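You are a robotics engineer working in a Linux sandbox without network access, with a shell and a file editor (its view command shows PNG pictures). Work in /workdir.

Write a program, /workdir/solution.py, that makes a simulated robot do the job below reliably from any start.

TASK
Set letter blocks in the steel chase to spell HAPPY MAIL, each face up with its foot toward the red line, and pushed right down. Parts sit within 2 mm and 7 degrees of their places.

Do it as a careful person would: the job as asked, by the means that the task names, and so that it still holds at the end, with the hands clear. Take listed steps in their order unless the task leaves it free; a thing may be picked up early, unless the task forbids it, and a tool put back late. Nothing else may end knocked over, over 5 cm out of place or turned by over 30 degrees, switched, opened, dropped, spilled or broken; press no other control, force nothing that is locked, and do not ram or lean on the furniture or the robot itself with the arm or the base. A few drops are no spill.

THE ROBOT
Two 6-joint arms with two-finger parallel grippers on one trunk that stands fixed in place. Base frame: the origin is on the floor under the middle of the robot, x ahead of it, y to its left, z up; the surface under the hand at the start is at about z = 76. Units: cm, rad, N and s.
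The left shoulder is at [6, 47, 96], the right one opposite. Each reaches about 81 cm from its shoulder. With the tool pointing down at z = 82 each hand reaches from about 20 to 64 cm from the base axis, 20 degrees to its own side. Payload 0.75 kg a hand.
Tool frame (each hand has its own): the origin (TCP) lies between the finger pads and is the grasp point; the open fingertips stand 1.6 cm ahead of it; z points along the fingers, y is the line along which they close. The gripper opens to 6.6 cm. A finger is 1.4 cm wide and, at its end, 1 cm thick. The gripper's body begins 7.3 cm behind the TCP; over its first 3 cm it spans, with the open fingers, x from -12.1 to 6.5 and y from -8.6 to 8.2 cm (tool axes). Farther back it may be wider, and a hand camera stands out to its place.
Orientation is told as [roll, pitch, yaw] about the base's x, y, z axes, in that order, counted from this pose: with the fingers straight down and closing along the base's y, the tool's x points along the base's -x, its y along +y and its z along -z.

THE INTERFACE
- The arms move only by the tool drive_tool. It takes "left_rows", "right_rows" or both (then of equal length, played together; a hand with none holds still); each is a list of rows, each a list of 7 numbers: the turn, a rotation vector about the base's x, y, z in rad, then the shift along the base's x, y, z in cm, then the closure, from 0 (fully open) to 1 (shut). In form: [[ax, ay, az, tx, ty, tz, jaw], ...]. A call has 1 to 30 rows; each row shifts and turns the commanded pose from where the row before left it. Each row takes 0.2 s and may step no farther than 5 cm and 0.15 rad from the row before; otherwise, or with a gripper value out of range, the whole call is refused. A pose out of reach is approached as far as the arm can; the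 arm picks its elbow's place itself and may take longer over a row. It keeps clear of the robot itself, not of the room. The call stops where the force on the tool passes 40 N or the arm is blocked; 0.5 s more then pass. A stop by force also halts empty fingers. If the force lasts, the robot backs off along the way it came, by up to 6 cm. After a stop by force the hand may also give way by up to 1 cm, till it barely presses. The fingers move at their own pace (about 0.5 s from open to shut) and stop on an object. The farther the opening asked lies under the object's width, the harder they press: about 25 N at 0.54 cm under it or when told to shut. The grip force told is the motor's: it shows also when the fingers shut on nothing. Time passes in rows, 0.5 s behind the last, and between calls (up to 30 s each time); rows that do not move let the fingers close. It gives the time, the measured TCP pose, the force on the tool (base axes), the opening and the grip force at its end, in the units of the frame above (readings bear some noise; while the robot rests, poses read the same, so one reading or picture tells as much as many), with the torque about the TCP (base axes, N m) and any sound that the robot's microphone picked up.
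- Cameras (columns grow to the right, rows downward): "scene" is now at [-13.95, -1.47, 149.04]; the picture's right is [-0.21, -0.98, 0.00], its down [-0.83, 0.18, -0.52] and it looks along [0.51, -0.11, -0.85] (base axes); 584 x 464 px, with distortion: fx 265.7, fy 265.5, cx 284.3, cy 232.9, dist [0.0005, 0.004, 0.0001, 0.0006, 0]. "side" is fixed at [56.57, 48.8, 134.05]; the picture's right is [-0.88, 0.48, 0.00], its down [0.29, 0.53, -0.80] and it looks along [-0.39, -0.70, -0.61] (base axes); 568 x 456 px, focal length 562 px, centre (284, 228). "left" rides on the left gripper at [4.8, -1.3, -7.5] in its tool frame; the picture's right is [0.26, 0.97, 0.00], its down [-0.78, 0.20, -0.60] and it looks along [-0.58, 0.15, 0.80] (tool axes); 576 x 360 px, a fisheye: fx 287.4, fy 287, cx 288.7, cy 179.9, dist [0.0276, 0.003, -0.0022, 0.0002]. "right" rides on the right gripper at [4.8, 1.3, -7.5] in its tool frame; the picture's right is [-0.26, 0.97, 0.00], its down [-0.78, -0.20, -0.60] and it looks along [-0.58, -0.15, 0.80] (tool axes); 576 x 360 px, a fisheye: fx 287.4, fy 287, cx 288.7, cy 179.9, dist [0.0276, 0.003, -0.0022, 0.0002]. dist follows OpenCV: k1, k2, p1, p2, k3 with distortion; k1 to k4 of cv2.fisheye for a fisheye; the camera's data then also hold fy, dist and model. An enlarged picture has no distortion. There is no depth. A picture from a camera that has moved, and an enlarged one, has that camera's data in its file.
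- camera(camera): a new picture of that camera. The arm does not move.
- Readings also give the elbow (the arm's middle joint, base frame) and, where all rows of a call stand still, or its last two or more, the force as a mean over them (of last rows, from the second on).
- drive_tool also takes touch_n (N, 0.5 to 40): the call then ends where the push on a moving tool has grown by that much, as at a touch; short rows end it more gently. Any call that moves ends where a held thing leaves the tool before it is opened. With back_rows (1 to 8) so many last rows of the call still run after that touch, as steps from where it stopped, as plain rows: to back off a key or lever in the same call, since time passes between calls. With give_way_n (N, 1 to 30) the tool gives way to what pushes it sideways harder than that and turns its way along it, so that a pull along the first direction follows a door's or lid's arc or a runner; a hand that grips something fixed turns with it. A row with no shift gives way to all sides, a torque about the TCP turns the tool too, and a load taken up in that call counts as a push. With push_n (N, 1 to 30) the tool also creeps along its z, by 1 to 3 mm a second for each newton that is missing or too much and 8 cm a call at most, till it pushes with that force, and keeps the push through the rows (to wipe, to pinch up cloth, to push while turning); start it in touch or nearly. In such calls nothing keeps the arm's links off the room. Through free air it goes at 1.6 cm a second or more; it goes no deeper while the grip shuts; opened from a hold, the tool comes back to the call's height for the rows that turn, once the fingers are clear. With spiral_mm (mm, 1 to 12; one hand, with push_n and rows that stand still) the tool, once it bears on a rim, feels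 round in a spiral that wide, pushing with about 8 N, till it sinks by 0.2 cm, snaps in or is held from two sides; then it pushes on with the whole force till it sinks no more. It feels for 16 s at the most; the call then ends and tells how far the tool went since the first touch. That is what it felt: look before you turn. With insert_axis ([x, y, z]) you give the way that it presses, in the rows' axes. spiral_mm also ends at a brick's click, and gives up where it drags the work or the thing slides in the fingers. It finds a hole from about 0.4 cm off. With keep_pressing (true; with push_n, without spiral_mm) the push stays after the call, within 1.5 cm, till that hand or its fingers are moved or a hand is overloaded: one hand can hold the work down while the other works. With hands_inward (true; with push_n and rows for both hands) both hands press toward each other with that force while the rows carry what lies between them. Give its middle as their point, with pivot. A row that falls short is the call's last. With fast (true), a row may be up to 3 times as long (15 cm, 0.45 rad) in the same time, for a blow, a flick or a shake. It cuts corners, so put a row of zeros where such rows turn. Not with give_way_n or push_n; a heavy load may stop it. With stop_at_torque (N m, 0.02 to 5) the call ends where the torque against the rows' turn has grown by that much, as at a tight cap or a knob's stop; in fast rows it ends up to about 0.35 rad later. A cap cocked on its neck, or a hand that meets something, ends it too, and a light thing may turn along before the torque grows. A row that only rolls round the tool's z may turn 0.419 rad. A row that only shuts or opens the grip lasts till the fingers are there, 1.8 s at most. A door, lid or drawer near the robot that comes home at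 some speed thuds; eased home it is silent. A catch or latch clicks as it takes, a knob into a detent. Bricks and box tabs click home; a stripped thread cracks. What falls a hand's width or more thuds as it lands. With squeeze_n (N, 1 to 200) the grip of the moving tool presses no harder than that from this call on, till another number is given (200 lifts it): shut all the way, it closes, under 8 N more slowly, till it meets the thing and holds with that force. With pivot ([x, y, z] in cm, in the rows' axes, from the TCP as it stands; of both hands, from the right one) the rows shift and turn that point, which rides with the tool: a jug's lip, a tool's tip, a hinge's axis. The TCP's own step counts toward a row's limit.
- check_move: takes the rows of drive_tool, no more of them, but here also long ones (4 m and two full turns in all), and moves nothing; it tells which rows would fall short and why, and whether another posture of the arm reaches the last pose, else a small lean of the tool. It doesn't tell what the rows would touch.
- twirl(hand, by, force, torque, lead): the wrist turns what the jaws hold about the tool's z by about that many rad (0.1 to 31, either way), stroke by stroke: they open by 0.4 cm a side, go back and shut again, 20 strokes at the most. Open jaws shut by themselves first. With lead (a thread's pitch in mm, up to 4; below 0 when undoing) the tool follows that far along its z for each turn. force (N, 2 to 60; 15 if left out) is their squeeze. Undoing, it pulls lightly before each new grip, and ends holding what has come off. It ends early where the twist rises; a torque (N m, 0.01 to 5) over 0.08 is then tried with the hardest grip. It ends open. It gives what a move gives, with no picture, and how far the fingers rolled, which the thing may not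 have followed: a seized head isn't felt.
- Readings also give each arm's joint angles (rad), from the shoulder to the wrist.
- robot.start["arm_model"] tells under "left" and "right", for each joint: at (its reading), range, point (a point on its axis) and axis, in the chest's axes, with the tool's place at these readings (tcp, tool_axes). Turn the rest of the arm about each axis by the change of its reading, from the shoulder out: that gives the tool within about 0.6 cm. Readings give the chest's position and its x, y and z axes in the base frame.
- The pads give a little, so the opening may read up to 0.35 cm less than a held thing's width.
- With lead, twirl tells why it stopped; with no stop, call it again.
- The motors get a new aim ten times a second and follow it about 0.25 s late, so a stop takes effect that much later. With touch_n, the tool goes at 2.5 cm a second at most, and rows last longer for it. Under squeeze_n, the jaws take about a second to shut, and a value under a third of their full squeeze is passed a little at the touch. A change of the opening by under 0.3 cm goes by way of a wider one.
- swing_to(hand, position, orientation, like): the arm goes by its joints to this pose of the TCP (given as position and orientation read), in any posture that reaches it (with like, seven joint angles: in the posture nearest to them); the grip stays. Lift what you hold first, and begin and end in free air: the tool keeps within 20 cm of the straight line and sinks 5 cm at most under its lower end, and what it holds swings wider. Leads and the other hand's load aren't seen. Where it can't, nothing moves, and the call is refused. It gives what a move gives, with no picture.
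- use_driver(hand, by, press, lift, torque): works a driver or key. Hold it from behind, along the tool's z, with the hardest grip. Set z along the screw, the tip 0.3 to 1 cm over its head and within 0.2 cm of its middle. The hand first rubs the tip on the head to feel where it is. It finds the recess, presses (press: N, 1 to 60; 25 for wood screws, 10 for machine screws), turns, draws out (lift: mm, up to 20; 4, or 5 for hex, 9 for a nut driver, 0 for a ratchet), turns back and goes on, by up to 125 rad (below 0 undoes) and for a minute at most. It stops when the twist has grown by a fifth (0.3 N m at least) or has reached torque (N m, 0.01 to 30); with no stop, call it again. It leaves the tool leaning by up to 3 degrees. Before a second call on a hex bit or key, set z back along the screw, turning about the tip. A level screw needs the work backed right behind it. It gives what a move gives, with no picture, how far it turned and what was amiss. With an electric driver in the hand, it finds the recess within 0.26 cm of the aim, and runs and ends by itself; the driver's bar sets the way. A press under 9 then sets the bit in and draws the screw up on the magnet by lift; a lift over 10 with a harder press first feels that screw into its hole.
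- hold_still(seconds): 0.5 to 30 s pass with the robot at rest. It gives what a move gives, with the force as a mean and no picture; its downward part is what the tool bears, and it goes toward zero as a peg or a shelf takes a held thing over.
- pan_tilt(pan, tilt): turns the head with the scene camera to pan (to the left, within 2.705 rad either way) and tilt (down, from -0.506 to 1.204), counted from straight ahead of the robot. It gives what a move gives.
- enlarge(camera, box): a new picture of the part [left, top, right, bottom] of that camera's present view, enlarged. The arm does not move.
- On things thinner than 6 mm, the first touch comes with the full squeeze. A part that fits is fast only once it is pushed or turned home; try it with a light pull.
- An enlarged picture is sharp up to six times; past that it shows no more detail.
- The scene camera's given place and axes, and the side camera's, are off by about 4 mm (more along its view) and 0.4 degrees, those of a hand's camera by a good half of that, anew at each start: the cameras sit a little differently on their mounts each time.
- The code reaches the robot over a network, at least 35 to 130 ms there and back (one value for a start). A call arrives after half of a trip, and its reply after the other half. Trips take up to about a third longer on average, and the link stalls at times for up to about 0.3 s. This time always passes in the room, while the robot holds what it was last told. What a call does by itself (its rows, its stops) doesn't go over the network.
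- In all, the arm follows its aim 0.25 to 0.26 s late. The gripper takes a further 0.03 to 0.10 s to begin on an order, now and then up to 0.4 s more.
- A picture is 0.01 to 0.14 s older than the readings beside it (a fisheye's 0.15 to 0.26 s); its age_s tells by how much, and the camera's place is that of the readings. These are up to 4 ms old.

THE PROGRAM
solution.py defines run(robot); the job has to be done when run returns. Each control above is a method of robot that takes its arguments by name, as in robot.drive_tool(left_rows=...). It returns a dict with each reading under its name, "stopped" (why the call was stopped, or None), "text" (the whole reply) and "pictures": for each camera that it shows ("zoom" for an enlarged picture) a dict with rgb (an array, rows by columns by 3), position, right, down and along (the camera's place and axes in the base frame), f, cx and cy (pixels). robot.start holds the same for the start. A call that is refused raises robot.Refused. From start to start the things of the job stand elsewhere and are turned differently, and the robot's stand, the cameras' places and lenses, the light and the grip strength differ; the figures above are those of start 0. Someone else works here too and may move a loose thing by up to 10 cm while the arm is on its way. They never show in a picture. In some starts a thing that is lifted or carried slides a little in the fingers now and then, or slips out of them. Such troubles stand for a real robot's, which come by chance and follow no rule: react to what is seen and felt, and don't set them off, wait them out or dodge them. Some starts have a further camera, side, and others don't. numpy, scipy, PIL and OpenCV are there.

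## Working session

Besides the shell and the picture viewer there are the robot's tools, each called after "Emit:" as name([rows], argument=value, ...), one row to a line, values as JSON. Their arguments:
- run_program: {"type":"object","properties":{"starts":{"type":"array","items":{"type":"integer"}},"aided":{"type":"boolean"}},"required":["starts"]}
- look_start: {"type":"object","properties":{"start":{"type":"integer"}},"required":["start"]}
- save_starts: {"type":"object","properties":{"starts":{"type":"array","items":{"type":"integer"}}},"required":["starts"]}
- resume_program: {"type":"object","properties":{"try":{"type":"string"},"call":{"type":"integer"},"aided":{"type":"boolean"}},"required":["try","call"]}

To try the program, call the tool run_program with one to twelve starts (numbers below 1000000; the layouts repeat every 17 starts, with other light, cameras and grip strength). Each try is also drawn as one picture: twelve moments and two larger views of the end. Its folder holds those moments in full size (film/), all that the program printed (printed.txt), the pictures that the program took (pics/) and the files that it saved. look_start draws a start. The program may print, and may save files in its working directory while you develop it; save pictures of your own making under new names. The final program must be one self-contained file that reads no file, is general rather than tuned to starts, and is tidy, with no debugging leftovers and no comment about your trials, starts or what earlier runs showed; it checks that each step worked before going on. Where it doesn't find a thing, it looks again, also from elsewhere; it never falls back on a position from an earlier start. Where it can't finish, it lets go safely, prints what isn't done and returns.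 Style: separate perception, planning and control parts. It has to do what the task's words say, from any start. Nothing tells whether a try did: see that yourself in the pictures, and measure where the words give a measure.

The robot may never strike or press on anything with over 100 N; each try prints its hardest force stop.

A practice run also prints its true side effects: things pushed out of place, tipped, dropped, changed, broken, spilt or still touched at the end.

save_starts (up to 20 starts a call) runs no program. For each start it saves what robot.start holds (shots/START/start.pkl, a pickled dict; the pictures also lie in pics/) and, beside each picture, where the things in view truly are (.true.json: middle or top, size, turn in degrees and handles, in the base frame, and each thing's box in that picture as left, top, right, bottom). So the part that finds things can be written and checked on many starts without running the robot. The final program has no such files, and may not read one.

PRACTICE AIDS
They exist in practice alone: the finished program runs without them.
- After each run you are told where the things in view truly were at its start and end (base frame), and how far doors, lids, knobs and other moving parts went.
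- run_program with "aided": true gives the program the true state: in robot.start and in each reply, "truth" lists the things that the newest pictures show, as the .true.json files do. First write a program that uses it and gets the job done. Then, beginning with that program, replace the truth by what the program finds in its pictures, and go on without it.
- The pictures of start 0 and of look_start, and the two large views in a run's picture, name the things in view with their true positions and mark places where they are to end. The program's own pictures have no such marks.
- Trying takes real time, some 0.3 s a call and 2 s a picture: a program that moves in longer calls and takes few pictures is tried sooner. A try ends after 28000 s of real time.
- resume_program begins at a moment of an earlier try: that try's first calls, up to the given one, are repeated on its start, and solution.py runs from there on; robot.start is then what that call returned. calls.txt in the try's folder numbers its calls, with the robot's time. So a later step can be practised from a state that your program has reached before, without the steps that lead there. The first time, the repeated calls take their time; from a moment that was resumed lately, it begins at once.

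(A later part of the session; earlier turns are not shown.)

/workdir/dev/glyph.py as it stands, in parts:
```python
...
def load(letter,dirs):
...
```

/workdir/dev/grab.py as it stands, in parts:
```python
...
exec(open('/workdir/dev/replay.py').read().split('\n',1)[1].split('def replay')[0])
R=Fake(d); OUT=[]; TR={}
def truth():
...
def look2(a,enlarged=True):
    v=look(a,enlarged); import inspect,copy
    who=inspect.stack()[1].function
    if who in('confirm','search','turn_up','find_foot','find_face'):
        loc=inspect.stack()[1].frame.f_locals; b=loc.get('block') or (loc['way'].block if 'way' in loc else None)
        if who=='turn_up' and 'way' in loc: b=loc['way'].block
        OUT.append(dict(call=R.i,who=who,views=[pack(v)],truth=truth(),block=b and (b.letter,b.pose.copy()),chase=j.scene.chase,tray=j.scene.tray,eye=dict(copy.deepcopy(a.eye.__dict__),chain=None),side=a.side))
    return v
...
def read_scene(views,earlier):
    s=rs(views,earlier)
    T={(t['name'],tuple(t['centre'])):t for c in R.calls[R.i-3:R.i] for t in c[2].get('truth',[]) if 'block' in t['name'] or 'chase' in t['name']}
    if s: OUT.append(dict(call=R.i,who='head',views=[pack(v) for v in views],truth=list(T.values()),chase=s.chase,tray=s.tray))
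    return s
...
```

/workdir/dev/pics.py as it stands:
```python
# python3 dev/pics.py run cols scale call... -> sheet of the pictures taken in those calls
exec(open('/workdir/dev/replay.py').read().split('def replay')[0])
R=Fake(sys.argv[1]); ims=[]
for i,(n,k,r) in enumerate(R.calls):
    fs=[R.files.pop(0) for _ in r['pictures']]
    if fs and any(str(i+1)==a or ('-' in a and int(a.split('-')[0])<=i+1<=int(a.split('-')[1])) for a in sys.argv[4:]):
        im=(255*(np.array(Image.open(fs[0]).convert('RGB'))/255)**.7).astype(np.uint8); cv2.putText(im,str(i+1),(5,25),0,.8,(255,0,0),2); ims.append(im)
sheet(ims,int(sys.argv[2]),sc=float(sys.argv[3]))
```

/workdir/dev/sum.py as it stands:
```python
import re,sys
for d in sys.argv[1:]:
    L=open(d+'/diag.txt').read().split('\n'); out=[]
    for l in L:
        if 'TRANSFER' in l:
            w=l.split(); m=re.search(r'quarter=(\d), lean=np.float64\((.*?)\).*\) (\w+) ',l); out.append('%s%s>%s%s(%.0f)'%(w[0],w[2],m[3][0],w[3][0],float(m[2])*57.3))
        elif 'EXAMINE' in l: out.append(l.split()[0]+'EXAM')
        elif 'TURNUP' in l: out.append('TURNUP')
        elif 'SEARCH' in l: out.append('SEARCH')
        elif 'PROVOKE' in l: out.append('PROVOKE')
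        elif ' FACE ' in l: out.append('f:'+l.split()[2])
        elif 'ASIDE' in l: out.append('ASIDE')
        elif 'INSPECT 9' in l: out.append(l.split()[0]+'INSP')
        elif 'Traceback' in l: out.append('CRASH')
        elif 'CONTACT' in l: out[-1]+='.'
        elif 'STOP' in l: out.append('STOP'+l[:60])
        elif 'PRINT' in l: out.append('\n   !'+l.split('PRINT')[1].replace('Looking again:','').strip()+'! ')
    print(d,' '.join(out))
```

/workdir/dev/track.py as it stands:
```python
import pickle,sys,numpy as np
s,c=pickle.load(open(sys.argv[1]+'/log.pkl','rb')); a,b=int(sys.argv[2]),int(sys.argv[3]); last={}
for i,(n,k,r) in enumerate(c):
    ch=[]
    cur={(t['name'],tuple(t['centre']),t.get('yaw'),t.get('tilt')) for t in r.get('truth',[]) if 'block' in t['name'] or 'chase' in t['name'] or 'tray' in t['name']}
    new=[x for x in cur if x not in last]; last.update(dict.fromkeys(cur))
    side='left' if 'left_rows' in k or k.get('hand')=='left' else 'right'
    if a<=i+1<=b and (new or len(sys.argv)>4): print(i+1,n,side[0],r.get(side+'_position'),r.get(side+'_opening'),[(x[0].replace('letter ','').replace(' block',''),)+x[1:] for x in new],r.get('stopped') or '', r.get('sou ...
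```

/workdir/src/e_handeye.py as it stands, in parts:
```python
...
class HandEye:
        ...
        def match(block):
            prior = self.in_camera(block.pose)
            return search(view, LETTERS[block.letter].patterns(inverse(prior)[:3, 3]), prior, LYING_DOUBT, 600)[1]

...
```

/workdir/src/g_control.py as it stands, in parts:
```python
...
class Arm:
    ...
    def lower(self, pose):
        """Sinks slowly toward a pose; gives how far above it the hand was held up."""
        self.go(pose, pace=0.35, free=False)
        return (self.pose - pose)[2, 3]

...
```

Emit:
run_program(starts=[5,0,14,19,23,39], aided=true)

```text
start 5: the program ran to its end; ended at 1923 s after 862 calls; force stops 0; side effects: none; picture: runs/019_start5/film.png
truly, at the start (base frame, cm): letter h block middle [48.1, 3.6, 77.6], turned -10.0 degrees; letter a block middle [43.7, -6.9, 77.6], turned 175.0 degrees; letter p block middle [43.4, 9.5, 77.6], turned -2.0 degrees; letter p block middle [49.1, -6.8, 77.6], turned 100.0 degrees; letter y block middle [43.5, 4.0, 77.6], turned -100.0 degrees; letter m block middle [42.4, -13.7, 77.6], turned 54.0 degrees; letter a block middle [47.5, 22.5, 77.6], turned -117.0 degrees; letter i block middle [48.6, 14.9, 77.6], turned -89.0 degrees; letter l block middle [43.1, 20.0, 77.6], turned -81.0 degrees; steel chase middle [34.2, 1.0, 76.7], turned -90.0 degrees; letter e block middle [43.6, -1.2, 77.6], turned -77.0 degrees; letter r block middle [49.0, -1.5, 77.6], turned -99.0 degrees; type tray middle [46.2, 4.0, 76.5], turned -89.0 degrees; letter t block middle [49.2, -12.0, 77.6], turned -79.0 degrees; letter s block middle [48.8, 9.4, 77.6], turned -99.0 degrees; letter o block middle [43.2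, 14.8, 77.6], turned -94.0 degrees
truly, at the end (base frame, cm): letter h block middle [34.8, 12.0, 77.7], turned -90.0 degrees; letter a block middle [34.8, 9.6, 77.7], turned -90.0 degrees; letter p block middle [43.7, 8.9, 77.4], turned 26.0 degrees; letter p block middle [34.8, 7.1, 77.7], turned -90.0 degrees; letter y block middle [34.8, 2.2, 77.7], turned -90.0 degrees; letter m block middle [34.8, -2.7, 77.7], turned -90.0 degrees; letter a block middle [46.8, 18.7, 77.4], turned -141.0 degrees; letter i block middle [34.8, -7.6, 77.7], turned -90.0 degrees; letter l block middle [34.8, -10.0, 77.7], turned -90.0 degrees; letter o block middle [43.3, 14.8, 77.6], turned -94.0 degrees; patterned paper strip middle [64.9, -35.2, 76.1]; black card strip middle [62.3, -27.5, 76.0]
Looking again: provoked
Looking again: provoked
Looking again: the fingers did not get down beside a toppled block
Looking again: provoked
Looking again: the fingers did not get down beside L
Looking again: provoked
Looking again: P is not where it was
Looking again: P is not where it was
Looking again: P is not where it was
Looking again: P is not where it was
Looking again: I is not where it was
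Looking again: P is not where it was
Looking again: P is not where it was
Looking again: P is not where it was
Looking again: not found: P, A
Looking again: P is not where it was
Not set: P in place 4, A in place 8
Not checked: H in place 1, A in place 2, P in place 3, Y in place 5, M in place 7, I in place 9, L in place 10

start 0: the program ran to its end; ended at 1203 s after 652 calls; force stops 0; side effects: none; picture: runs/019_start0/film.png
truly, at the start (base frame, cm): letter h block middle [44.0, -6.0, 77.6], turned -94.0 degrees; letter a block middle [39.0, -17.0, 77.6], turned 175.0 degrees; letter p block middle [38.5, -0.6, 77.6], turned -1.0 degrees; letter p block middle [43.9, -15.4, 77.6], turned -89.0 degrees; letter y block middle [36.6, -6.6, 77.6], turned -162.0 degrees; letter m block middle [32.6, -35.7, 77.2], turned -93.0 degrees; letter a block middle [44.5, 11.0, 77.6], turned -151.0 degrees; letter i block middle [43.7, 4.9, 77.6], turned -88.0 degrees; letter l block middle [38.1, 9.9, 77.6], turned -81.0 degrees; letter e block middle [38.8, -11.4, 77.6], turned -76.0 degrees; letter t block middle [44.5, -22.1, 77.6], turned -79.0 degrees; letter r block middle [44.2, -11.5, 77.6], turned -99.0 degrees; steel chase middle [29.2, -9.0, 76.7], turned -90.0 degrees; type tray middle [41.3, -6.1, 76.5], turned -88.0 degrees; letter o block middle [38.3, 4.6, 77.6], turned -93.0 degrees; letter s block middle [43.9, -0.7, 77.6], turned -99.0 degrees
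truly, at the end (base frame, cm): letter h block middle [29.8, 2.1, 77.7], turned -90.0 degrees; letter a block middle [29.8, -15.1, 77.7], turned -90.0 degrees; letter p block middle [29.8, -5.3, 77.7], turned -90.0 degrees; letter p block middle [29.8, -2.8, 77.7], turned -90.0 degrees; letter y block middle [29.8, -7.7, 77.7], turned -90.0 degrees; letter m block middle [29.8, -12.6, 77.7], turned -90.0 degrees; letter a block middle [29.8, -0.4, 77.7], turned -90.0 degrees; letter i block middle [29.8, -17.6, 77.7], turned -91.0 degrees; letter l block middle [29.8, -20.0, 77.7], turned -90.0 degrees; letter t block middle [44.6, -22.0, 77.6], turned -79.0 degrees; black card strip middle [57.3, -37.5, 76.0]; patterned paper strip middle [59.9, -45.2, 76.1]; card scrap middle [54.5, -23.5, 76.0], turned -76.0 degrees; letter e block middle [38.8, -11.3, 77.6], turned -76.0 degrees; letter r block middle [44.2, -11.5, 77.6], turned -99.0 degrees; steel chase middle [29.2, -9.0, 76.7], turned -90.0 degrees
truly, parts that move: letter scale tare button slides from 0 (shut) to 2 (open) mm: -0 at the start, -0 to -0 on the way, -0 at the end
Looking again: provoked
Looking again: provoked
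Looking again: provoked
Looking again: provoked
HAPPY MAIL is set.

start 14: the program ran to its end; ended at 1500 s after 811 calls; force stops 0; side effects: none; picture: runs/019_start14/film.png
truly, at the start (base frame, cm): letter h block middle [43.8, -7.5, 77.6], turned -150.0 degrees; letter a block middle [38.9, -19.9, 77.6], turned 174.0 degrees; letter p block middle [38.9, -3.4, 77.6], turned -3.0 degrees; letter p block middle [42.9, -18.2, 77.6], turned -169.0 degrees; letter y block middle [38.9, -9.0, 77.6], turned -101.0 degrees; letter m block middle [27.8, -27.8, 77.2], turned -143.0 degrees; letter a block middle [44.3, 7.0, 77.6], turned -82.0 degrees; letter i block middle [44.3, 1.8, 77.6], turned -90.0 degrees; letter l block middle [38.6, 9.4, 77.6], turned 102.0 degrees; letter e block middle [38.9, -14.2, 77.6], turned -78.0 degrees; letter r block middle [44.3, -14.6, 77.6], turned -100.0 degrees; letter t block middle [44.3, -25.1, 77.6], turned -81.0 degrees; type tray middle [41.6, -9.0, 76.5], turned -90.0 degrees; steel chase middle [29.2, -9.0, 76.7], turned -90.0 degrees; letter s block middle [44.3, -3.7, 77.6], turned -101.0 degrees; letter o block middle [38.9, 1.8, 77.6], turned -95.0 degrees
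truly, at the end (base frame, cm): letter h block middle [29.8, 2.0, 77.7], turned -90.0 degrees; letter a block middle [29.8, -15.1, 77.7], turned -90.0 degrees; letter p block middle [29.8, -2.9, 77.7], turned -90.0 degrees; letter p block middle [29.8, -5.3, 77.7], turned -90.0 degrees; letter y block middle [29.8, -7.7, 77.7], turned -90.0 degrees; letter m block middle [29.8, -12.6, 77.7], turned -90.0 degrees; letter a block middle [29.8, -0.5, 77.7], turned -91.0 degrees; letter i block middle [29.8, -17.5, 77.7], turned -90.0 degrees; letter l block middle [29.8, -20.0, 77.7], turned -90.0 degrees; letter t block middle [44.3, -25.0, 77.6], turned -81.0 degrees; black card strip middle [57.3, -37.5, 76.0]; patterned paper strip middle [59.8, -45.2, 76.1]; letter e block middle [38.9, -14.2, 77.6], turned -78.0 degrees; card scrap middle [54.5, -23.5, 76.0], turned -76.0 degrees; letter r block middle [44.3, -14.5, 77.6], turned -101.0 degrees
truly, parts that move: letter scale tare button slides from 0 (shut) to 2 (open) mm: -0 at the start, -0 to -0 on the way, -0 at the end
Looking again: provoked
Looking again: provoked
Looking again: the fingers did not get down beside a toppled block
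Looking again: provoked
Looking again: provoked
Looking again: something is in the right hand's way
Looking again: something is in the right hand's way
Looking again: something is in the right hand's way
Looking again: something is in the right hand's way
HAPPY MAIL is set.

start 19: the program ran to its end; ended at 4262 s after 1489 calls; force stops 0; side effects: none; picture: runs/019_start19/film.png
truly, at the start (base frame, cm): letter h block middle [49.3, -4.0, 77.6], turned -95.0 degrees; letter a block middle [43.9, -14.9, 77.6], turned 174.0 degrees; letter p block middle [43.3, 0.2, 77.6], turned 12.0 degrees; letter p block middle [49.3, -14.9, 77.6], turned 99.0 degrees; letter y block middle [43.9, -4.0, 77.6], turned -101.0 degrees; letter m block middle [32.0, -23.7, 77.2], turned -22.0 degrees; letter a block middle [48.1, 13.7, 77.6], turned 38.0 degrees; letter i block middle [51.2, 7.0, 77.6], turned -113.0 degrees; letter l block middle [41.8, 14.7, 77.6], turned -9.0 degrees; steel chase middle [34.2, -4.0, 76.7], turned -90.0 degrees; letter e block middle [43.9, -9.2, 77.6], turned -78.0 degrees; letter r block middle [49.3, -9.6, 77.6], turned -100.0 degrees; type tray middle [46.6, -4.0, 76.5], turned -90.0 degrees; letter t block middle [49.3, -20.1, 77.6], turned -81.0 degrees; letter s block middle [49.3, 1.3, 77.6], turned -101.0 degrees; letter o block middle [43.9, 6.8, 77.6], turned -95.0 degrees
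truly, at the end (base frame, cm): letter h block middle [34.8, 7.1, 77.7], turned -90.0 degrees; letter a block middle [34.8, -10.1, 77.7], turned -90.0 degrees; letter p block middle [34.8, -0.3, 77.7], turned -90.0 degrees; letter p block middle [34.8, 2.1, 77.7], turned -90.0 degrees; letter y block middle [46.4, 4.2, 77.4], turned 150.0 degrees; letter m block middle [34.8, -7.6, 77.7], turned -90.0 degrees; letter a block middle [34.8, 4.6, 77.7], turned -90.0 degrees; letter i block middle [34.8, -12.5, 77.7], turned -90.0 degrees; letter l block middle [34.8, -15.0, 77.7], turned -90.0 degrees; letter t block middle [49.4, -20.0, 77.6], turned -80.0 degrees; black card strip middle [62.3, -32.5, 76.0]; patterned paper strip middle [64.9, -40.2, 76.1]
Looking again: provoked
Looking again: provoked
Looking again: provoked
Looking again: provoked
Looking again: not found: Y
Looking again: not found: Y
Looking again: a toppled block is not where it was
Looking again: not found: Y
Looking again: not found: Y
Looking again: not found: Y
Looking again: a toppled block is not where it was
Looking again: not found: Y
Looking again: a toppled block is not where it was
Looking again: not found: Y
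Looking again: not found: Y
Looking again: a toppled block is not where it was
Not set: Y in place 5
Not checked: H in place 1, A in place 2, P in place 3, P in place 4, M in place 7, A in place 8, I in place 9, L in place 10

start 23: the program ran to its end; ended at 962 s after 557 calls; force stops 0; side effects: none; picture: runs/019_start23/film.png
truly, at the start (base frame, cm): letter h block middle [43.5, -10.7, 77.6], turned 31.0 degrees; letter a block middle [39.1, -19.8, 77.6], turned 174.0 degrees; letter p block middle [39.0, -1.9, 77.6], turned -3.0 degrees; letter p block middle [44.5, -19.8, 77.6], turned 99.0 degrees; letter y block middle [39.1, -8.9, 77.6], turned -101.0 degrees; letter m block middle [33.7, -31.8, 77.2], turned 98.0 degrees; letter a block middle [46.8, 5.2, 77.6], turned 170.0 degrees; letter i block middle [47.1, 1.5, 77.6], turned -180.0 degrees; letter l block middle [39.1, 9.6, 77.6], turned -131.0 degrees; letter e block middle [39.1, -14.1, 77.6], turned -78.0 degrees; letter r block middle [44.5, -14.5, 77.6], turned -100.0 degrees; letter o block middle [39.1, 1.9, 77.6], turned -95.0 degrees; letter t block middle [44.5, -25.0, 77.6], turned -80.0 degrees; type tray middle [41.8, -8.9, 76.5], turned -90.0 degrees; steel chase middle [29.2, -9.0, 76.7], turned -90.0 degrees; letter s block middle [44.5, -3.6, 77.6], turned -100.0 degrees
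truly, at the end (base frame, cm): letter h block middle [29.8, 2.1, 77.7], turned -90.0 degrees; letter a block middle [29.8, -15.1, 77.7], turned -90.0 degrees; letter p block middle [29.8, -5.3, 77.7], turned -90.0 degrees; letter p block middle [29.8, -2.9, 77.7], turned -90.0 degrees; letter y block middle [29.8, -7.7, 77.7], turned -90.0 degrees; letter m block middle [29.8, -12.6, 77.7], turned -90.0 degrees; letter a block middle [29.8, -0.5, 77.7], turned -90.0 degrees; letter i block middle [29.8, -17.5, 77.7], turned -90.0 degrees; letter l block middle [29.8, -20.0, 77.7], turned -90.0 degrees; letter t block middle [44.6, -25.0, 77.6], turned -81.0 degrees; black card strip middle [57.3, -37.5, 76.0]; patterned paper strip middle [59.8, -45.2, 76.1]; letter e block middle [39.2, -14.1, 77.6], turned -78.0 degrees; card scrap middle [54.5, -23.5, 76.0], turned -76.0 degrees; letter r block middle [44.6, -14.4, 77.6], turned -100.0 degrees; steel chase middle [29.2, -9.0, 76.7], turned -90.0 degrees
truly, parts that move: letter scale tare button slides from 0 (shut) to 2 (open) mm: -0 at the start, -0 to -0 on the way, -0 at the end
Looking again: provoked
Looking again: provoked
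Looking again: provoked
Looking again: provoked
HAPPY MAIL is set.

start 39: the program ran to its end; ended at 2464 s after 989 calls; force stops 0; side effects: none; picture: runs/019_start39/film.png
truly, at the start (base frame, cm): letter h block middle [48.1, 3.6, 77.6], turned -10.0 degrees; letter a block middle [43.7, -6.9, 77.6], turned 175.0 degrees; letter p block middle [43.4, 9.6, 77.6], turned -2.0 degrees; letter p block middle [49.1, -6.8, 77.6], turned 100.0 degrees; letter y block middle [43.5, 4.0, 77.6], turned -100.0 degrees; letter m block middle [42.4, -13.6, 77.6], turned 54.0 degrees; letter a block middle [47.5, 22.5, 77.6], turned -117.0 degrees; letter i block middle [48.6, 14.9, 77.6], turned -89.0 degrees; letter l block middle [43.1, 20.1, 77.6], turned -81.0 degrees; steel chase middle [34.2, 1.0, 76.7], turned -90.0 degrees; letter e block middle [43.6, -1.2, 77.6], turned -77.0 degrees; letter r block middle [49.0, -1.4, 77.6], turned -99.0 degrees; type tray middle [46.2, 4.0, 76.5], turned -89.0 degrees; letter t block middle [49.2, -12.0, 77.6], turned -79.0 degrees; letter s block middle [48.8, 9.4, 77.6], turned -99.0 degrees; letter o block middle [43.2, 14.8, 77.6], turned -94.0 degrees
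truly, at the end (base frame, cm): letter h block middle [34.8, 12.0, 77.7], turned -90.0 degrees; letter a block middle [34.8, 9.6, 77.7], turned -90.0 degrees; letter p block middle [34.8, 4.7, 77.7], turned -90.0 degrees; letter p block middle [34.8, 7.1, 77.7], turned -90.0 degrees; letter y block middle [34.8, 2.2, 77.7], turned -90.0 degrees; letter m block middle [34.8, -2.7, 77.7], turned -90.0 degrees; letter a block middle [63.0, 18.6, 77.0], turned 148.0 degrees; letter i block middle [34.8, -7.5, 77.7], turned -90.0 degrees; letter l block middle [34.8, -10.0, 77.7], turned -90.0 degrees; letter o block middle [43.5, 14.7, 77.6], turned -94.0 degrees; patterned paper strip middle [64.9, -35.2, 76.1]; black card strip middle [62.3, -27.5, 76.0]
Looking again: provoked
Looking again: provoked
Looking again: provoked
Looking again: M is not where it was
Looking again: I is not where it was
Looking again: I is not where it was
Looking again: provoked
Looking again: I is not where it was
Looking again: not found: A
Looking again: I is not between the fingers
Looking again: not found: A
Looking again: a toppled block is not where it was
Looking again: not found: A
Looking again: not found: A
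Looking again: a toppled block is not between the fingers
Looking again: not found: A
Not set: A in place 8
Not checked: H in place 1, A in place 2, P in place 3, P in place 4, Y in place 5, M in place 7, I in place 9, L in place 10
```

```bash
cd /workdir; python3 dev/sum.py runs/019_start{5,0,14,23} | cut -c1-420;  python3 dev/sum.py runs/019_start{19,39} | cut -c1-330 | grep -v "not found" 
```

```text
runs/019_start5 [17]H>0l(14)...... [63]A>1l(0). PROVOKE 
   !provoked!  [92]A>1r(-22)..... [136]P>2l(0). PROVOKE 
   !provoked!  [162]EXAM f:None f:None f:None f:None [181]?>Nl(0). ASIDE... TURNUP f:None. 
   !the fingers did not get down beside a toppled block!  [222]P>Nr(7)... [243]P>2l(0).... [271]Y>4l(7).... [300]M>6r(0). PROVOKE 
   !provoked!  [323]EXAM f:None f:None f:None f:M [336]?>Nr(0). ASIDE... TURNUP f:M. ASIDE... [376]M>6r(0).... [409]I>8l(14).... [437]L>Nl(0). 
   !the fingers did not get down beside L!  [453]L>Nl(0).... [474]L>9r(0). PROVOKE 
   !provoked!  [495]EXAM f:L [498]?>Nr(0). ASIDE... TURNUP f:L. ASIDE... [543]L>9r(-0)..... SEARCH SEARCH [582]P>3l(0) [588]P>Nl(7) 
   !P is not where it was!  SEARCH SEARCH [607]P>3l(0) [613]P>Nl(11) 
   !P is not where it was!  SEARCH SEARCH [633]EXAM f:None f:None [642]P>3l(0) [647]P>Nl(-7) 
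   !P is not where it was!  SEARCH SEARCH [666]P>3l(0) [672]P>Nl(7) 
   !P is not where it was!  SEARCH SEARCH SEARCH [696]I>Nr(0) 
   !I is not where it was!  SEARCH SEARCH [714]P>3l(0) [720]P>Nl(7) 
   !P is not where it was!  SEARCH SEARCH [740]P>3l(0) [746]P>Nl(8) 
   !P is not where it was!  SEARCH SEARCH [766]P>3l(0) [772]P>Nl(7) 
   !P is not where it was!  SEARCH SEARCH SEARCH SEARCH SEARCH [813]EXAM f:None f:None SEARCH 
   !not found: P, A!  SEARCH SEARCH [839]EXAM f:None f:None [848]P>3l(0) [853]P>Nl(8) 
   !P is not where it was!  
   !Not set: P in place 4, A in place 8!  
   !Not checked: H in place 1, A in place 2, P in place 3, Y in place 5, M in place 7, I in place 9, L in place 10! 
runs/019_start0 [17]H>0r(0).... [50]A>1l(0). PROVOKE 
   !provoked!  [70]A>1l(0).... [93]P>2r(0). PROVOKE 
   !provoked!  [115]EXAM f:P [119]?>Nr(0). ASIDE... TURNUP f:P. ASIDE... [159]P>2r(0).... [188]P>3r(7).... [214]Y>4r(-7). PROVOKE 
   !provoked!  [236]EXAM f:Y [240]?>Nr(14). ASIDE.. TURNUP f:Y. ASIDE... [281]Y>4r(0)..... [318]M>6r(0).... [354]A>7r(0). PROVOKE 
   !provoked!  [375]EXAM f:None f:None f:L [385]?>Nr(0). ASIDE... TURNUP f:None. ASIDE.. [426]EXAM f:None f:A [433]?>Nr(0). ASIDE... TURNUP f:A. ASIDE... [474]A>7r(-0).... [510]I>8r(-22).... [540]L>Nl(0)... [561]L>9r(0).... [589]INSP 
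   !HAPPY MAIL is set.! 
runs/019_start14 [17]H>0r(7).... [55]A>1l(0). PROVOKE 
   !provoked!  [75]A>1l(0).... [97]P>2r(0). PROVOKE 
   !provoked!  [122]EXAM f:None f:None f:None f:None [142]?>Nr(0). ASIDE... TURNUP f:None. 
   !the fingers did not get down beside a toppled block!  [181]EXAM f:P [184]?>Nr(0). ASIDE... TURNUP f:P. ASIDE... [226]P>Nr(0).... [252]P>2r(0).... [277]P>3r(-14).... [302]Y>4r(0). PROVOKE 
   !provoked!  [326]M>6r(0).... [352]A>7r(0).... [382]I>Nl(14).... [403]EXAM f:None f:Y [415]?>Nr(14). ASIDE... TURNUP f:Y. ASIDE... [456]I>8r(0). PROVOKE 
   !provoked!  [477]Y>4r(0).... [499]L>Nl(0)... [523]L>9r(0). 
   !something is in the right hand's way!  ASIDE... [562]L>9r(0). 
   !something is in the right hand's way!  ASIDE... [600]L>9r(0). 
   !something is in the right hand's way!  ASIDE... [638]L>9r(0). 
   !something is in the right hand's way!  ASIDE.. [674]I>Nr(0) [678]I>Nr(9). ASIDE.. [701]I>8r(0).... [724]L>9r(0).... [748]INSP 
   !HAPPY MAIL is set.! 
runs/019_start23 [17]H>0r(7).... [53]A>1l(-7). PROVOKE 
   !provoked!  [73]A>1l(-7).... [99]P>2r(0). PROVOKE 
   !provoked!  [122]P>2r(0)..... [162]Y>4r(0).... [196]M>6r(0). PROVOKE 
   !provoked!  [218]EXAM f:None f:None f:M [229]?>Nr(0). ASIDE... TURNUP f:M. ASIDE... [266]P>3r(0).... [292]M>6r(-0)..... [331]A>7r(0). PROVOKE 
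   !provoked!  [351]A>7r(0).... [379]I>Nl(14).... [410]I>8r(0).... [439]L>Nl(0)... [462]L>9r(0).... [494]INSP 
   !HAPPY MAIL is set.! 
runs/019_start19 [17]H>0r(22).... [60]A>1l(0). PROVOKE 
   !provoked!  [80]A>1l(-7).... [104]P>2r(-7). PROVOKE 
   !provoked!  [128]EXAM f:None f:None f:None f:None [149]?>Nr(7). ASIDE... TURNUP f:None. ASIDE.. [193]EXAM f:None f:None f:None f:None [207]?>Nr(0). ASIDE... TURNUP f:None. ASIDE.. [251]EXAM f:P [255]?>Nr(0). ASIDE... TURNUP f:P. ASIDE... [294]P>2r(-14).... [336]P>3r(7).... [364]Y>4r(-7). PROVOKE 
   !provoked!  [386]EXAM f:None f:None [394]M>6r(0).... [420]A>7r(0)..... [468]I>Nl(14).... [491]I>8r(0). PROVOKE 
   !provoked!  [512]EXAM f:None f:I [518]?>Nr(0). ASIDE... TURNUP f:I. ASIDE... [559]I>8r(7).... [583]L>Nl(0).... [607]L>9r(0).... SEARCH SEARCH SEARCH [654]EXAM f:None f:None SEARCH SEARCH [678]EXAM f:None f:None SEARCH SEARCH 
   !a toppled block is not where it was!  SEARCH SEARCH SEARCH SEARCH SEARCH SEARCH [913]EXAM f:None f:None SEARCH [928]EXAM f:None f:None SEARCH 
   !a toppled block is not where it was!  SEARCH SEARCH SEARCH SEARCH SEARCH SEARCH SEARCH 
   !a toppled block is not where it was!  SEARCH SEARCH SEARCH SEARCH SEARCH SEARCH [1317]EXAM f:None f:None SEARCH [1332]EXAM f:None f:None SEARCH 
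   !a toppled block is not where it was!  
   !Not set: Y in place 5!  
   !Not checked: H in place 1, A in place 2, P in place 3, P in place 4, M in place 7, A in place 8, I in place 9, L in place 10! 
runs/019_start39 [17]H>0l(14).... [48]A>1l(0). PROVOKE 
   !provoked!  [75]A>1r(-22)..... [118]P>2l(0). PROVOKE 
   !provoked!  [142]P>Nr(7).... [166]P>2l(0).... [194]Y>4l(7).... [219]M>6r(0). PROVOKE 
   !provoked!  [244]P>3l(0)...... [281]M>6r(0) 
   !M is not where it was!  [296]I>Nl(7) [300]I>Nl(2) 
   !I is not where it was!  [311]I>Nl(7) [315]I>Nl(7) [318]I>Nl(10) 
   !I is not where it was!  [329]I>Nl(-7) [332]EXAM f:None f:None [342]M>6r(0).... [375]I>8l(14). PROVOKE 
   !provoked!  [395]I>Nr(0). ASIDE... [413]I>Nl(-7) [424]I>8r(0)...... [475]L>Nl(0)... [500]L>9r(0).... [529]I>Nl(32) 
   !I is not where it was!  SEARCH SEARCH [573]EXAM f:None f:None SEARCH 
   !I is not between the fingers!  [606]EXAM f:None f:None SEARCH SEARCH [641]EXAM f:None f:None SEARCH [660]EXAM f:None f:None SEARCH 
   !a toppled block is not where it was!  SEARCH SEARCH [755]EXAM f:None f:None SEARCH 
   !a toppled block is not between the fingers!  SEARCH SEARCH [965]EXAM f:None f:None [971]EXAM f:None f:None f:None SEARCH 
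   !Not set: A in place 8!  
   !Not checked: H in place 1, A in place 2, P in place 3, P in place 4, Y in place 5, M in place 7, I in place 9, L in place 10! 
```

```bash
cd /workdir; python3 dev/track.py runs/019_start39 395 620 | grep "'a'" | cut -c1-200 | tail -5;  python3 dev/track.py runs/019_start39 1 400 | grep "'a', (4[4-9]\|'a', ([56]" | cut -c1-200 | tail -5; python3 dev/track.py runs/019_start5 180 300 | grep "'p'" | cut -c1-160 | sed -n '1,2p;14,22p'; grep "BLANKS\|SURVEY" runs/019_start5/diag.txt | grep -A1 "^\[222\]\|^\[453\]\|^\[495\]\|^\[59" | cut -c1-200;  grep "^\[38[6-9]\]\|^\[39[0-4]\]" runs/019_start19/diag.txt | grep -v " go\|open" | cut -c1-170; python3 dev/pics.py runs/019_start19 3 .7 386-394; cp pics/a.png pics/b.png;  python3 dev/pics.py runs/019_start5 3 .7 494-495 575-592
```

```text
1 swing_to l [32.21, 44.78, 103.44] 6.56 [('y', (43.5, 4.0, 77.6), -100.0, 0), ('a', (47.5, 22.5, 77.6), -117.0, 0), ('t', (49.2, -12.0, 77.6), -79.0, 0), ('type tray', (46.2, 4.0, 76.5), -89.0, 0), (
56 drive_tool l [47.42, 23.12, 79.21] 1.88 [('a', (47.3, 22.5, 77.6), -117.0, 0)]  
57 drive_tool l [47.41, 23.14, 83.59] 1.88 [('a', (47.3, 22.6, 82.0), -117.0, 0)]  
58 drive_tool l [44.78, 20.46, 83.61] 1.88 [('a', (44.7, 19.9, 82.0), -117.0, 0)]  
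59 drive_tool l [44.76, 20.44, 83.63] 3.37 [('a', (63.0, 18.6, 77.0), 148.0, 90)]  
192 drive_tool l [38.31, 8.58, 79.02] 1.92 [('i', (48.7, 14.9, 77.6), -89.0, 0), ('o', (43.3, 14.8, 77.6), -94.0, 0), ('p', (38.4, 8.3, 77.7), 2.0, 58), ('l', (
193 drive_tool l [38.4, 8.61, 83.95] 1.92 [('p', (38.5, 8.4, 82.6), 2.0, 57)]  
231 drive_tool r [48.58, -6.65, 83.44] 1.9 [('p', (43.6, 8.9, 77.4), 41.0, 90), ('p', (49.1, -6.7, 81.9), 100.0, 0)]  
232 drive_tool r [40.55, -2.61, 83.24] 1.9 [('p', (40.5, -3.0, 81.7), -35.0, 12)]  
233 drive_tool r [32.08, 1.72, 83.13] 1.9 [('p', (32.2, 2.1, 81.7), -179.0, 0)]  
234 drive_tool r [32.04, 1.74, 83.17] 1.9 [('p', (32.1, 2.1, 81.7), -180.0, 1)]  
235 drive_tool r [32.32, 2.15, 82.46] 1.9 [('p', (32.4, 2.5, 81.0), 180.0, 1)]  
237 drive_tool r [32.15, 1.92, 80.79] 1.9 [('p', (32.2, 2.3, 79.3), -180.0, 0)]  
239 drive_tool r [32.26, 1.83, 80.5] 1.9 [('p', (32.4, 2.1, 79.0), -180.0, 3)]  
240 drive_tool r [32.25, 2.03, 80.11] 1.9 [('p', (32.3, 2.3, 78.6), -180.0, 3)]  
241 drive_tool r [32.25, 2.05, 80.13] 1.9 [('p', (32.4, 2.3, 78.7), -180.0, 2)]  
[222]   BLANKS [(array([44.56,  8.4 ]), 0)]
[222] SURVEY chase [34.98  0.28 77.43] placed {1: 'A', 0: 'H'} loose ILYTOMSERPI
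[323]   BLANKS [(array([44.56,  8.4 ]), 0), (array([ 47.68, -15.44]), 12)]
--
[453]   BLANKS [(array([44.56,  8.4 ]), 0)]
[453] SURVEY chase [34.98  0.28 77.43] placed {8: 'I', 1: 'A', 0: 'H', 2: 'P', 4: 'Y', 6: 'M'} loose LOTRESI
[495]   BLANKS [(array([44.56,  8.4 ]), 0), (array([ 36.64, -12.64]), 12)]
[495] SURVEY chase [34.98  0.28 77.43] placed {8: 'I', 1: 'A', 0: 'H', 2: 'P', 4: 'Y', 6: 'M'} loose OTERSI?
[498]   BLANKS [(array([ 35.92, -12.16]), 0)]
[386]   BLANKS [(array([46.48,  5.12]), 66), (array([ 47.92, -14.48]), 0)]
[386] SURVEY chase [34.46 -3.18 77.43] placed {3: 'P', 0: 'H', 1: 'A', 2: 'P'} loose ILTOAMERS?
[386] EXAMINE [46.48  5.12 78.73]
[391]   BLANKS []
[391]    fit M match 0.95 sup 0.00 d [ 1.43 -0.51 -5.42  2.44 -1.59  0.95] sd [2.42 3.21 2.9  3.65 3.66 3.47]
[391]   FACE None at [47.54  4.65 77.4 ] [ 0.91 -0.41  0.  ]
[394]   BLANKS []
[394]    fit T match 0.65 sup 0.14 d [-3.4   0.8   6.26 -1.33  2.71 -1.28] sd [2.88 2.34 2.99 3.65 3.65 3.48]
[394]   FACE None at [46.95  6.18 77.4 ] [0.41 0.91 0.  ]
```

View /workdir/pics/b.png

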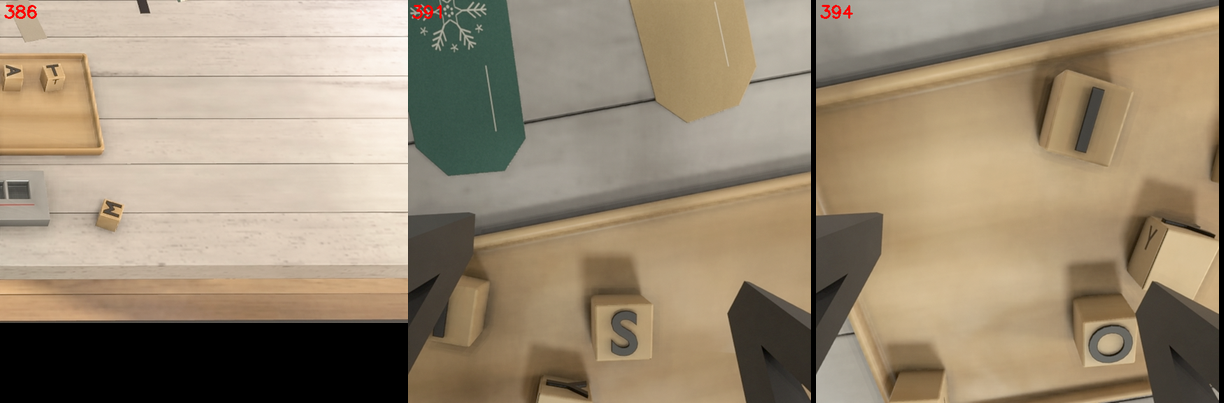

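View /workdir/pics/a.png

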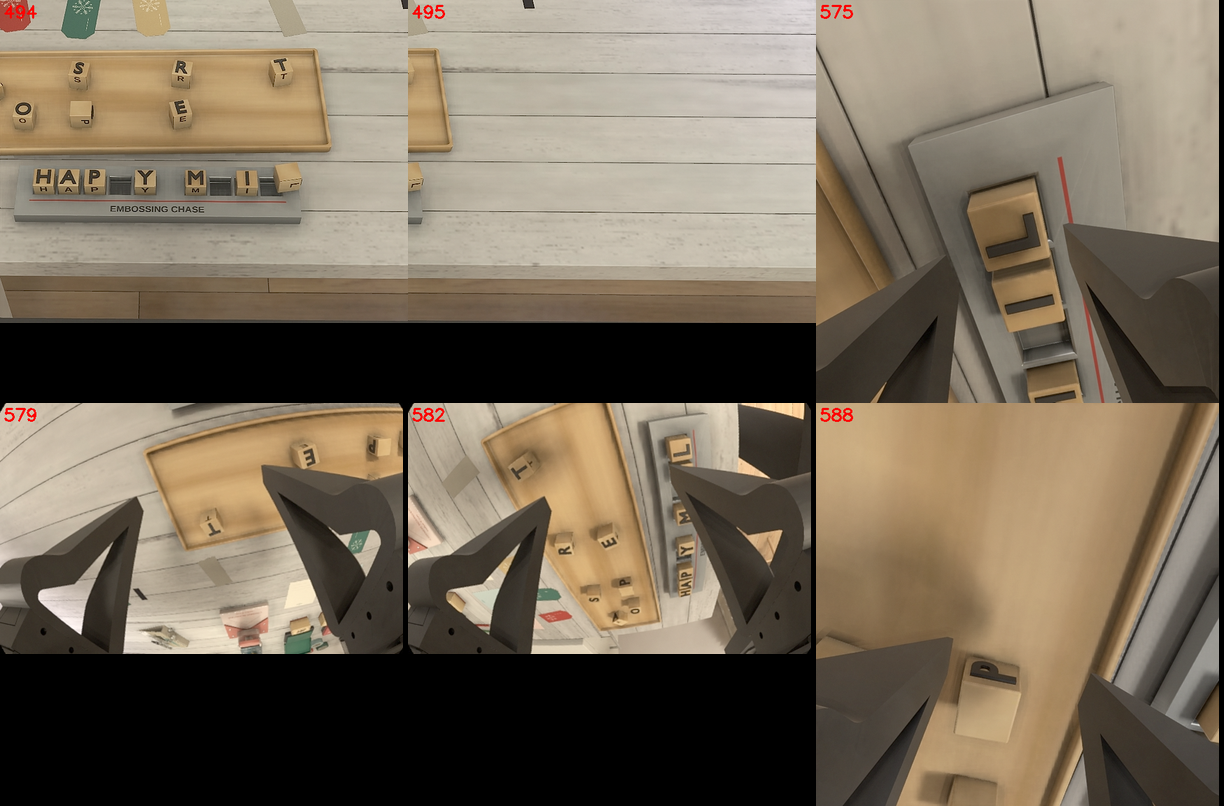

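```bash
cd /workdir; cat > /tmp/q.py <<'E'
import re,glob,pickle,numpy as np
for d in sorted(glob.glob('runs/01[789]_*')):
    try: s,c=pickle.load(open(d+'/log.pkl','rb'))
    except: continue
    o=[]
    for l in open(d+'/diag.txt'):
        m=re.match(r'\[(\d+)\]\s+fit (\w) match (\S+) sup (\S+) d \[(.*?)\] sd \[(.*?)\]',l)
        if m and float(m[6].split()[5])>13 and float(m[3])+float(m[4])>1.2:
            T=[t for t in c[int(m[1])-1][2].get('truth',[]) if t['name']=='letter %s block'%m[2].lower()]
            dd=np.array(m[5].split(),float)
            o.append('%s%s %.2f+%.2f r%.0f t%s'%(m[1],m[2],float(m[3]),float(m[4]),np.linalg.norm(dd[3:5]),'/'.join(str(t.get('tilt',0)) for t in T)))
    print(d[5:],'; '.join(o[:14]))
E
python3 /tmp/q.py; grep "^\[20[5-9]\]\|^\[21[0-5]\]" runs/019_start5/diag.txt | cut -c1-150|head -12; python3 dev/track.py runs/019_start5 192 216 | cut -c1-130 | tail -5; grep "^\[16[5-9]\]\|^\[17[0-5]\]" runs/019_start14/diag.txt | cut -c1-150|head -12; python3 dev/track.py runs/019_start14 150 176 | cut -c1-130 | tail -5
```

```text
017_start0 104H 0.79+0.68 r10 t90; 108H 0.88+0.96 r17 t90; 113H 0.88+0.98 r1 t90; 146H 0.76+0.62 r8 t90; 152H 0.88+0.56 r21 t90; 655H 0.76+0.65 r29 t90; 745H 0.77+0.57 r28 t90; 904Y 0.68+0.66 r11 t35; 914Y 0.70+0.63 r4 t35; 924Y 0.82+0.77 r25 t35; 927Y 0.98+1.00 r7 t35; 1121I 0.83+0.48 r21 t90; 1131I 0.85+0.86 r29 t90; 1146I 0.85+0.46 r15 t90
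017_start5 
018_start0 462I 0.79+0.44 r35 t0
018_start14 
018_start5 
019_start0 
019_start14 678I 0.98+1.00 r32 t29; 682I 0.99+1.00 r6 t29
019_start19 
019_start23 
019_start39 300I 0.82+0.84 r20 t0; 304I 0.72+0.64 r24 t0; 315I 0.79+0.90 r35 t0; 318I 0.70+0.74 r14 t0; 322I 0.67+0.74 r2 t0; 332I 0.89+0.66 r11 t0; 419I 0.89+0.62 r11 t0; 536I 0.87+0.54 r6 t0
019_start5 588P 0.86+0.75 r43 t90/0; 613P 0.88+0.82 r40 t90/0; 647P 0.78+0.66 r21 t90/0; 652P 0.73+0.66 r41 t90/0; 672P 0.85+0.80 r42 t90/0; 700I 0.85+0.43 r13 t0; 720P 0.81+0.80 r42 t90/0; 746P 0.85+0.75 r43 t90/0; 772P 0.76+0.82 r43 t90/0; 853P 0.86+0.82 r43 t90/0
[205]     go l [43.1   9.52 81.82] off mm [ 0.03 -0.73  1.23] deg [-0.25  0.09  0.37] 
[206]   opening 3.0 3.01
[207]    fit P match 0.66 sup 0.03 d [-3.47  0.48  0.71 -0.36  0.93  0.28] sd [2.91 2.38 2.96 3.65 3.66 3.47]
[207]   FACE None at [43.03  9.52 77.4 ] [-1.    0.01  0.  ]
[209]     go l [43.1   9.52 83.23] off mm [ 1.05  0.46 -1.13] deg [ 0.12  0.23 -0.02] 
[210]     go l [43.1   9.52 81.82] off mm [-1.23 -0.21 -0.43] deg [-0.25  0.12  0.05] 
[211]   opening 3.0 3.01
[212]     go l [43.1   9.52 80.22] off mm [-0.14 -1.81  1.07] deg [-0.44 -0.21 -0.  ] 
[213]     go l [43.1   9.52 80.32] off mm [-0.74 -0.63 -0.84] deg [-0.01  0.07 -0.01] 
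[213]   settled [-0.74 -0.63  0.23]
[214]     go l [43.1   9.52 78.72] off mm [ 4.15 -6.1  13.32] deg [-1.52 -0.93 -0.17] CONTACT
[214] PRINT Looking again: the fingers did not get down beside a toppled block
200 drive_tool l [43.5, 9.99, 79.29] 1.92 [('p', (43.5, 9.7, 77.9), -90.0, 57)]  
201 drive_tool l [43.59, 9.99, 79.38] 3.01 [('p', (43.5, 9.0, 77.4), 89.0, 90)]  
213 drive_tool l [42.27, 11.55, 79.8] 3.01 [('p', (43.5, 9.0, 77.4), 14.0, 90)]  
214 drive_tool l [42.8, 11.03, 79.61] 2.99 [('l', (43.2, 20.0, 77.6), -81.0, 0), ('p', (43.6, 8.9, 77.5), 89.0, 96)]  
215 drive_tool l [42.59, 11.09, 82.72] 3.0 [('p', (49.2, -6.8, 77.6), 100.0, 0), ('p', (43.6, 8.9, 77.4), 14.0, 90)]  
[165]   opening 3.0 2.98
[166]    fit L match 0.56 sup 0.23 d [ 4.97  1.59  6.83  1.09 -0.99  0.15] sd [2.44 2.85 2.85 3.67 3.66 3.48]
[166]   FACE None at [37.39 -2.31 77.4 ] [-1.  0.  0.]
[168]     go l [37.45 -2.31 83.23] off mm [-0.41  1.07  0.47] deg [-0.01  0.01  0.24] 
[169]     go l [37.45 -2.31 81.82] off mm [-0.54  1.87 -2.84] deg [0.46 0.2  0.25] 
[170]   opening 3.0 2.98
[171]     go l [37.45 -2.31 80.22] off mm [ 0.48  1.56 -1.38] deg [0.07 0.11 0.3 ] 
[172]     go l [37.45 -2.31 80.08] off mm [-0.31  0.76 -0.2 ] deg [-0.   -0.    0.12] 
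[172]   settled [-0.31  0.76 -1.57]
[173]     go l [37.45 -2.31 78.72] off mm [ 1.18 -3.69 12.75] deg [-1.1  -0.69 -0.14] CONTACT
[173] PRINT Looking again: the fingers did not get down beside a toppled block
156 drive_tool r [38.83, -3.72, 79.43] 1.9 [('p', (38.6, -3.1, 77.8), 0.0, 56), ('r', (44.3, -14.5, 77.6), -100.0, 0)]  
158 drive_tool r [38.83, -3.7, 79.45] 2.99 [('p', (38.6, -3.7, 77.4), 0.0, 90)]  
172 drive_tool l [37.43, -2.24, 79.77] 2.97 [('p', (38.6, -3.7, 77.5), 0.0, 92)]  
173 drive_tool l [37.59, -2.68, 79.7] 2.98 [('p', (38.6, -3.9, 77.6), 0.0, 104)]  
174 drive_tool l [37.5, -2.79, 82.73] 2.98 [('p', (38.7, -3.7, 77.4), -1.0, 90)]  
```

```bash
cd /workdir; rm /tmp/grab_018*.pkl; sed -i "s/if who in('confirm','search','turn_up','find_foot','find_face'):/if who in('measure','approach','turn_up','find_face'):/; s/b=loc.get('block') or (loc\['way'\].block if 'way' in loc else None)/b=loc.get('block') or loc.get('blank')/; /if who=='turn_up' and/d; s/^    if s: OUT/    if 0: OUT/; s/^R=Fake(d);/R=Fake(d,int(sys.argv[2]));/" dev/grab.py
(OMP_NUM_THREADS=1 OPENBLAS_NUM_THREADS=1 nohup python3 dev/grab.py runs/017_start0 930 > /tmp/g1.txt 2>&1 &); (OMP_NUM_THREADS=1 OPENBLAS_NUM_THREADS=1 nohup python3 dev/grab.py runs/019_start14 690 > /tmp/g2.txt 2>&1 &)
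grep -n "EXAMINE\|TRANSFER\|PRINT" runs/019_start39/diag.txt | sed -n '/\[529\]/,$p' | cut -d: -f2- | sed 's/Grip.*) None//' | cut -c1-90 | head -24;  grep "EXAMINE\|TRANSFER\|PRINT" runs/019_start19/diag.txt | sed -n '/\[654\]/,$p' | sed 's/Grip.*) None//' | cut -c1-90 | head -12; python3 dev/pics.py runs/019_start39 4 .5 296-304 529-540 590-606
```

```text
[529] TRANSFER I left  15.0 [33.53  3.94 79.21]
[536] PRINT Looking again: I is not where it was
[573] EXAMINE [35.12 -4.68 79.76]
[583] PRINT Looking again: not found: A
[590] TRANSFER I left  0.9 [33.46  4.02 79.76]
[597] PRINT Looking again: I is not between the fingers
[606] EXAMINE [57.51 36.11 78.33]
[641] EXAMINE [43.28  1.2  78.73]
[660] EXAMINE [35.12 -4.68 79.76]
[670] PRINT Looking again: not found: A
[699] EXAMINE [43.28  1.04 78.73]
[719] EXAMINE [35.12 -5.   79.76]
[722] TRANSFER ? right  0.2 [35.12 -5.   79.76]
[726] PRINT Looking again: a toppled block is not where it was
[755] EXAMINE [19.54 14.88 78.33]
[777] PRINT Looking again: not found: A
[806] EXAMINE [43.28  1.12 78.73]
[817] EXAMINE [19.55 14.8  78.33]
[835] EXAMINE [35.41 -4.82 79.76]
[845] PRINT Looking again: not found: A
[852] EXAMINE [57.43 36.11 78.33]
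[886] EXAMINE [19.54 15.12 78.33]
[896] EXAMINE [43.12  1.12 78.73]
[916] EXAMINE [35.35 -4.75 79.76]
[654] EXAMINE [45.68  3.28 78.73]
[678] EXAMINE [43.84 -6.48 78.73]
[707] PRINT Looking again: not found: Y
[714] EXAMINE [46.48  5.12 78.73]
[737] EXAMINE [45.6   3.36 78.73]
[747] EXAMINE [43.52  5.84 78.73]
[770] EXAMINE [43.84 -6.56 78.73]
[783] EXAMINE [19.47  7.92 78.33]
[795] EXAMINE [49.28 -6.56 78.73]
[812] EXAMINE [35.27 -3.29 79.76]
[822] PRINT Looking again: not found: Y
[829] EXAMINE [46.48  5.12 78.73]
```

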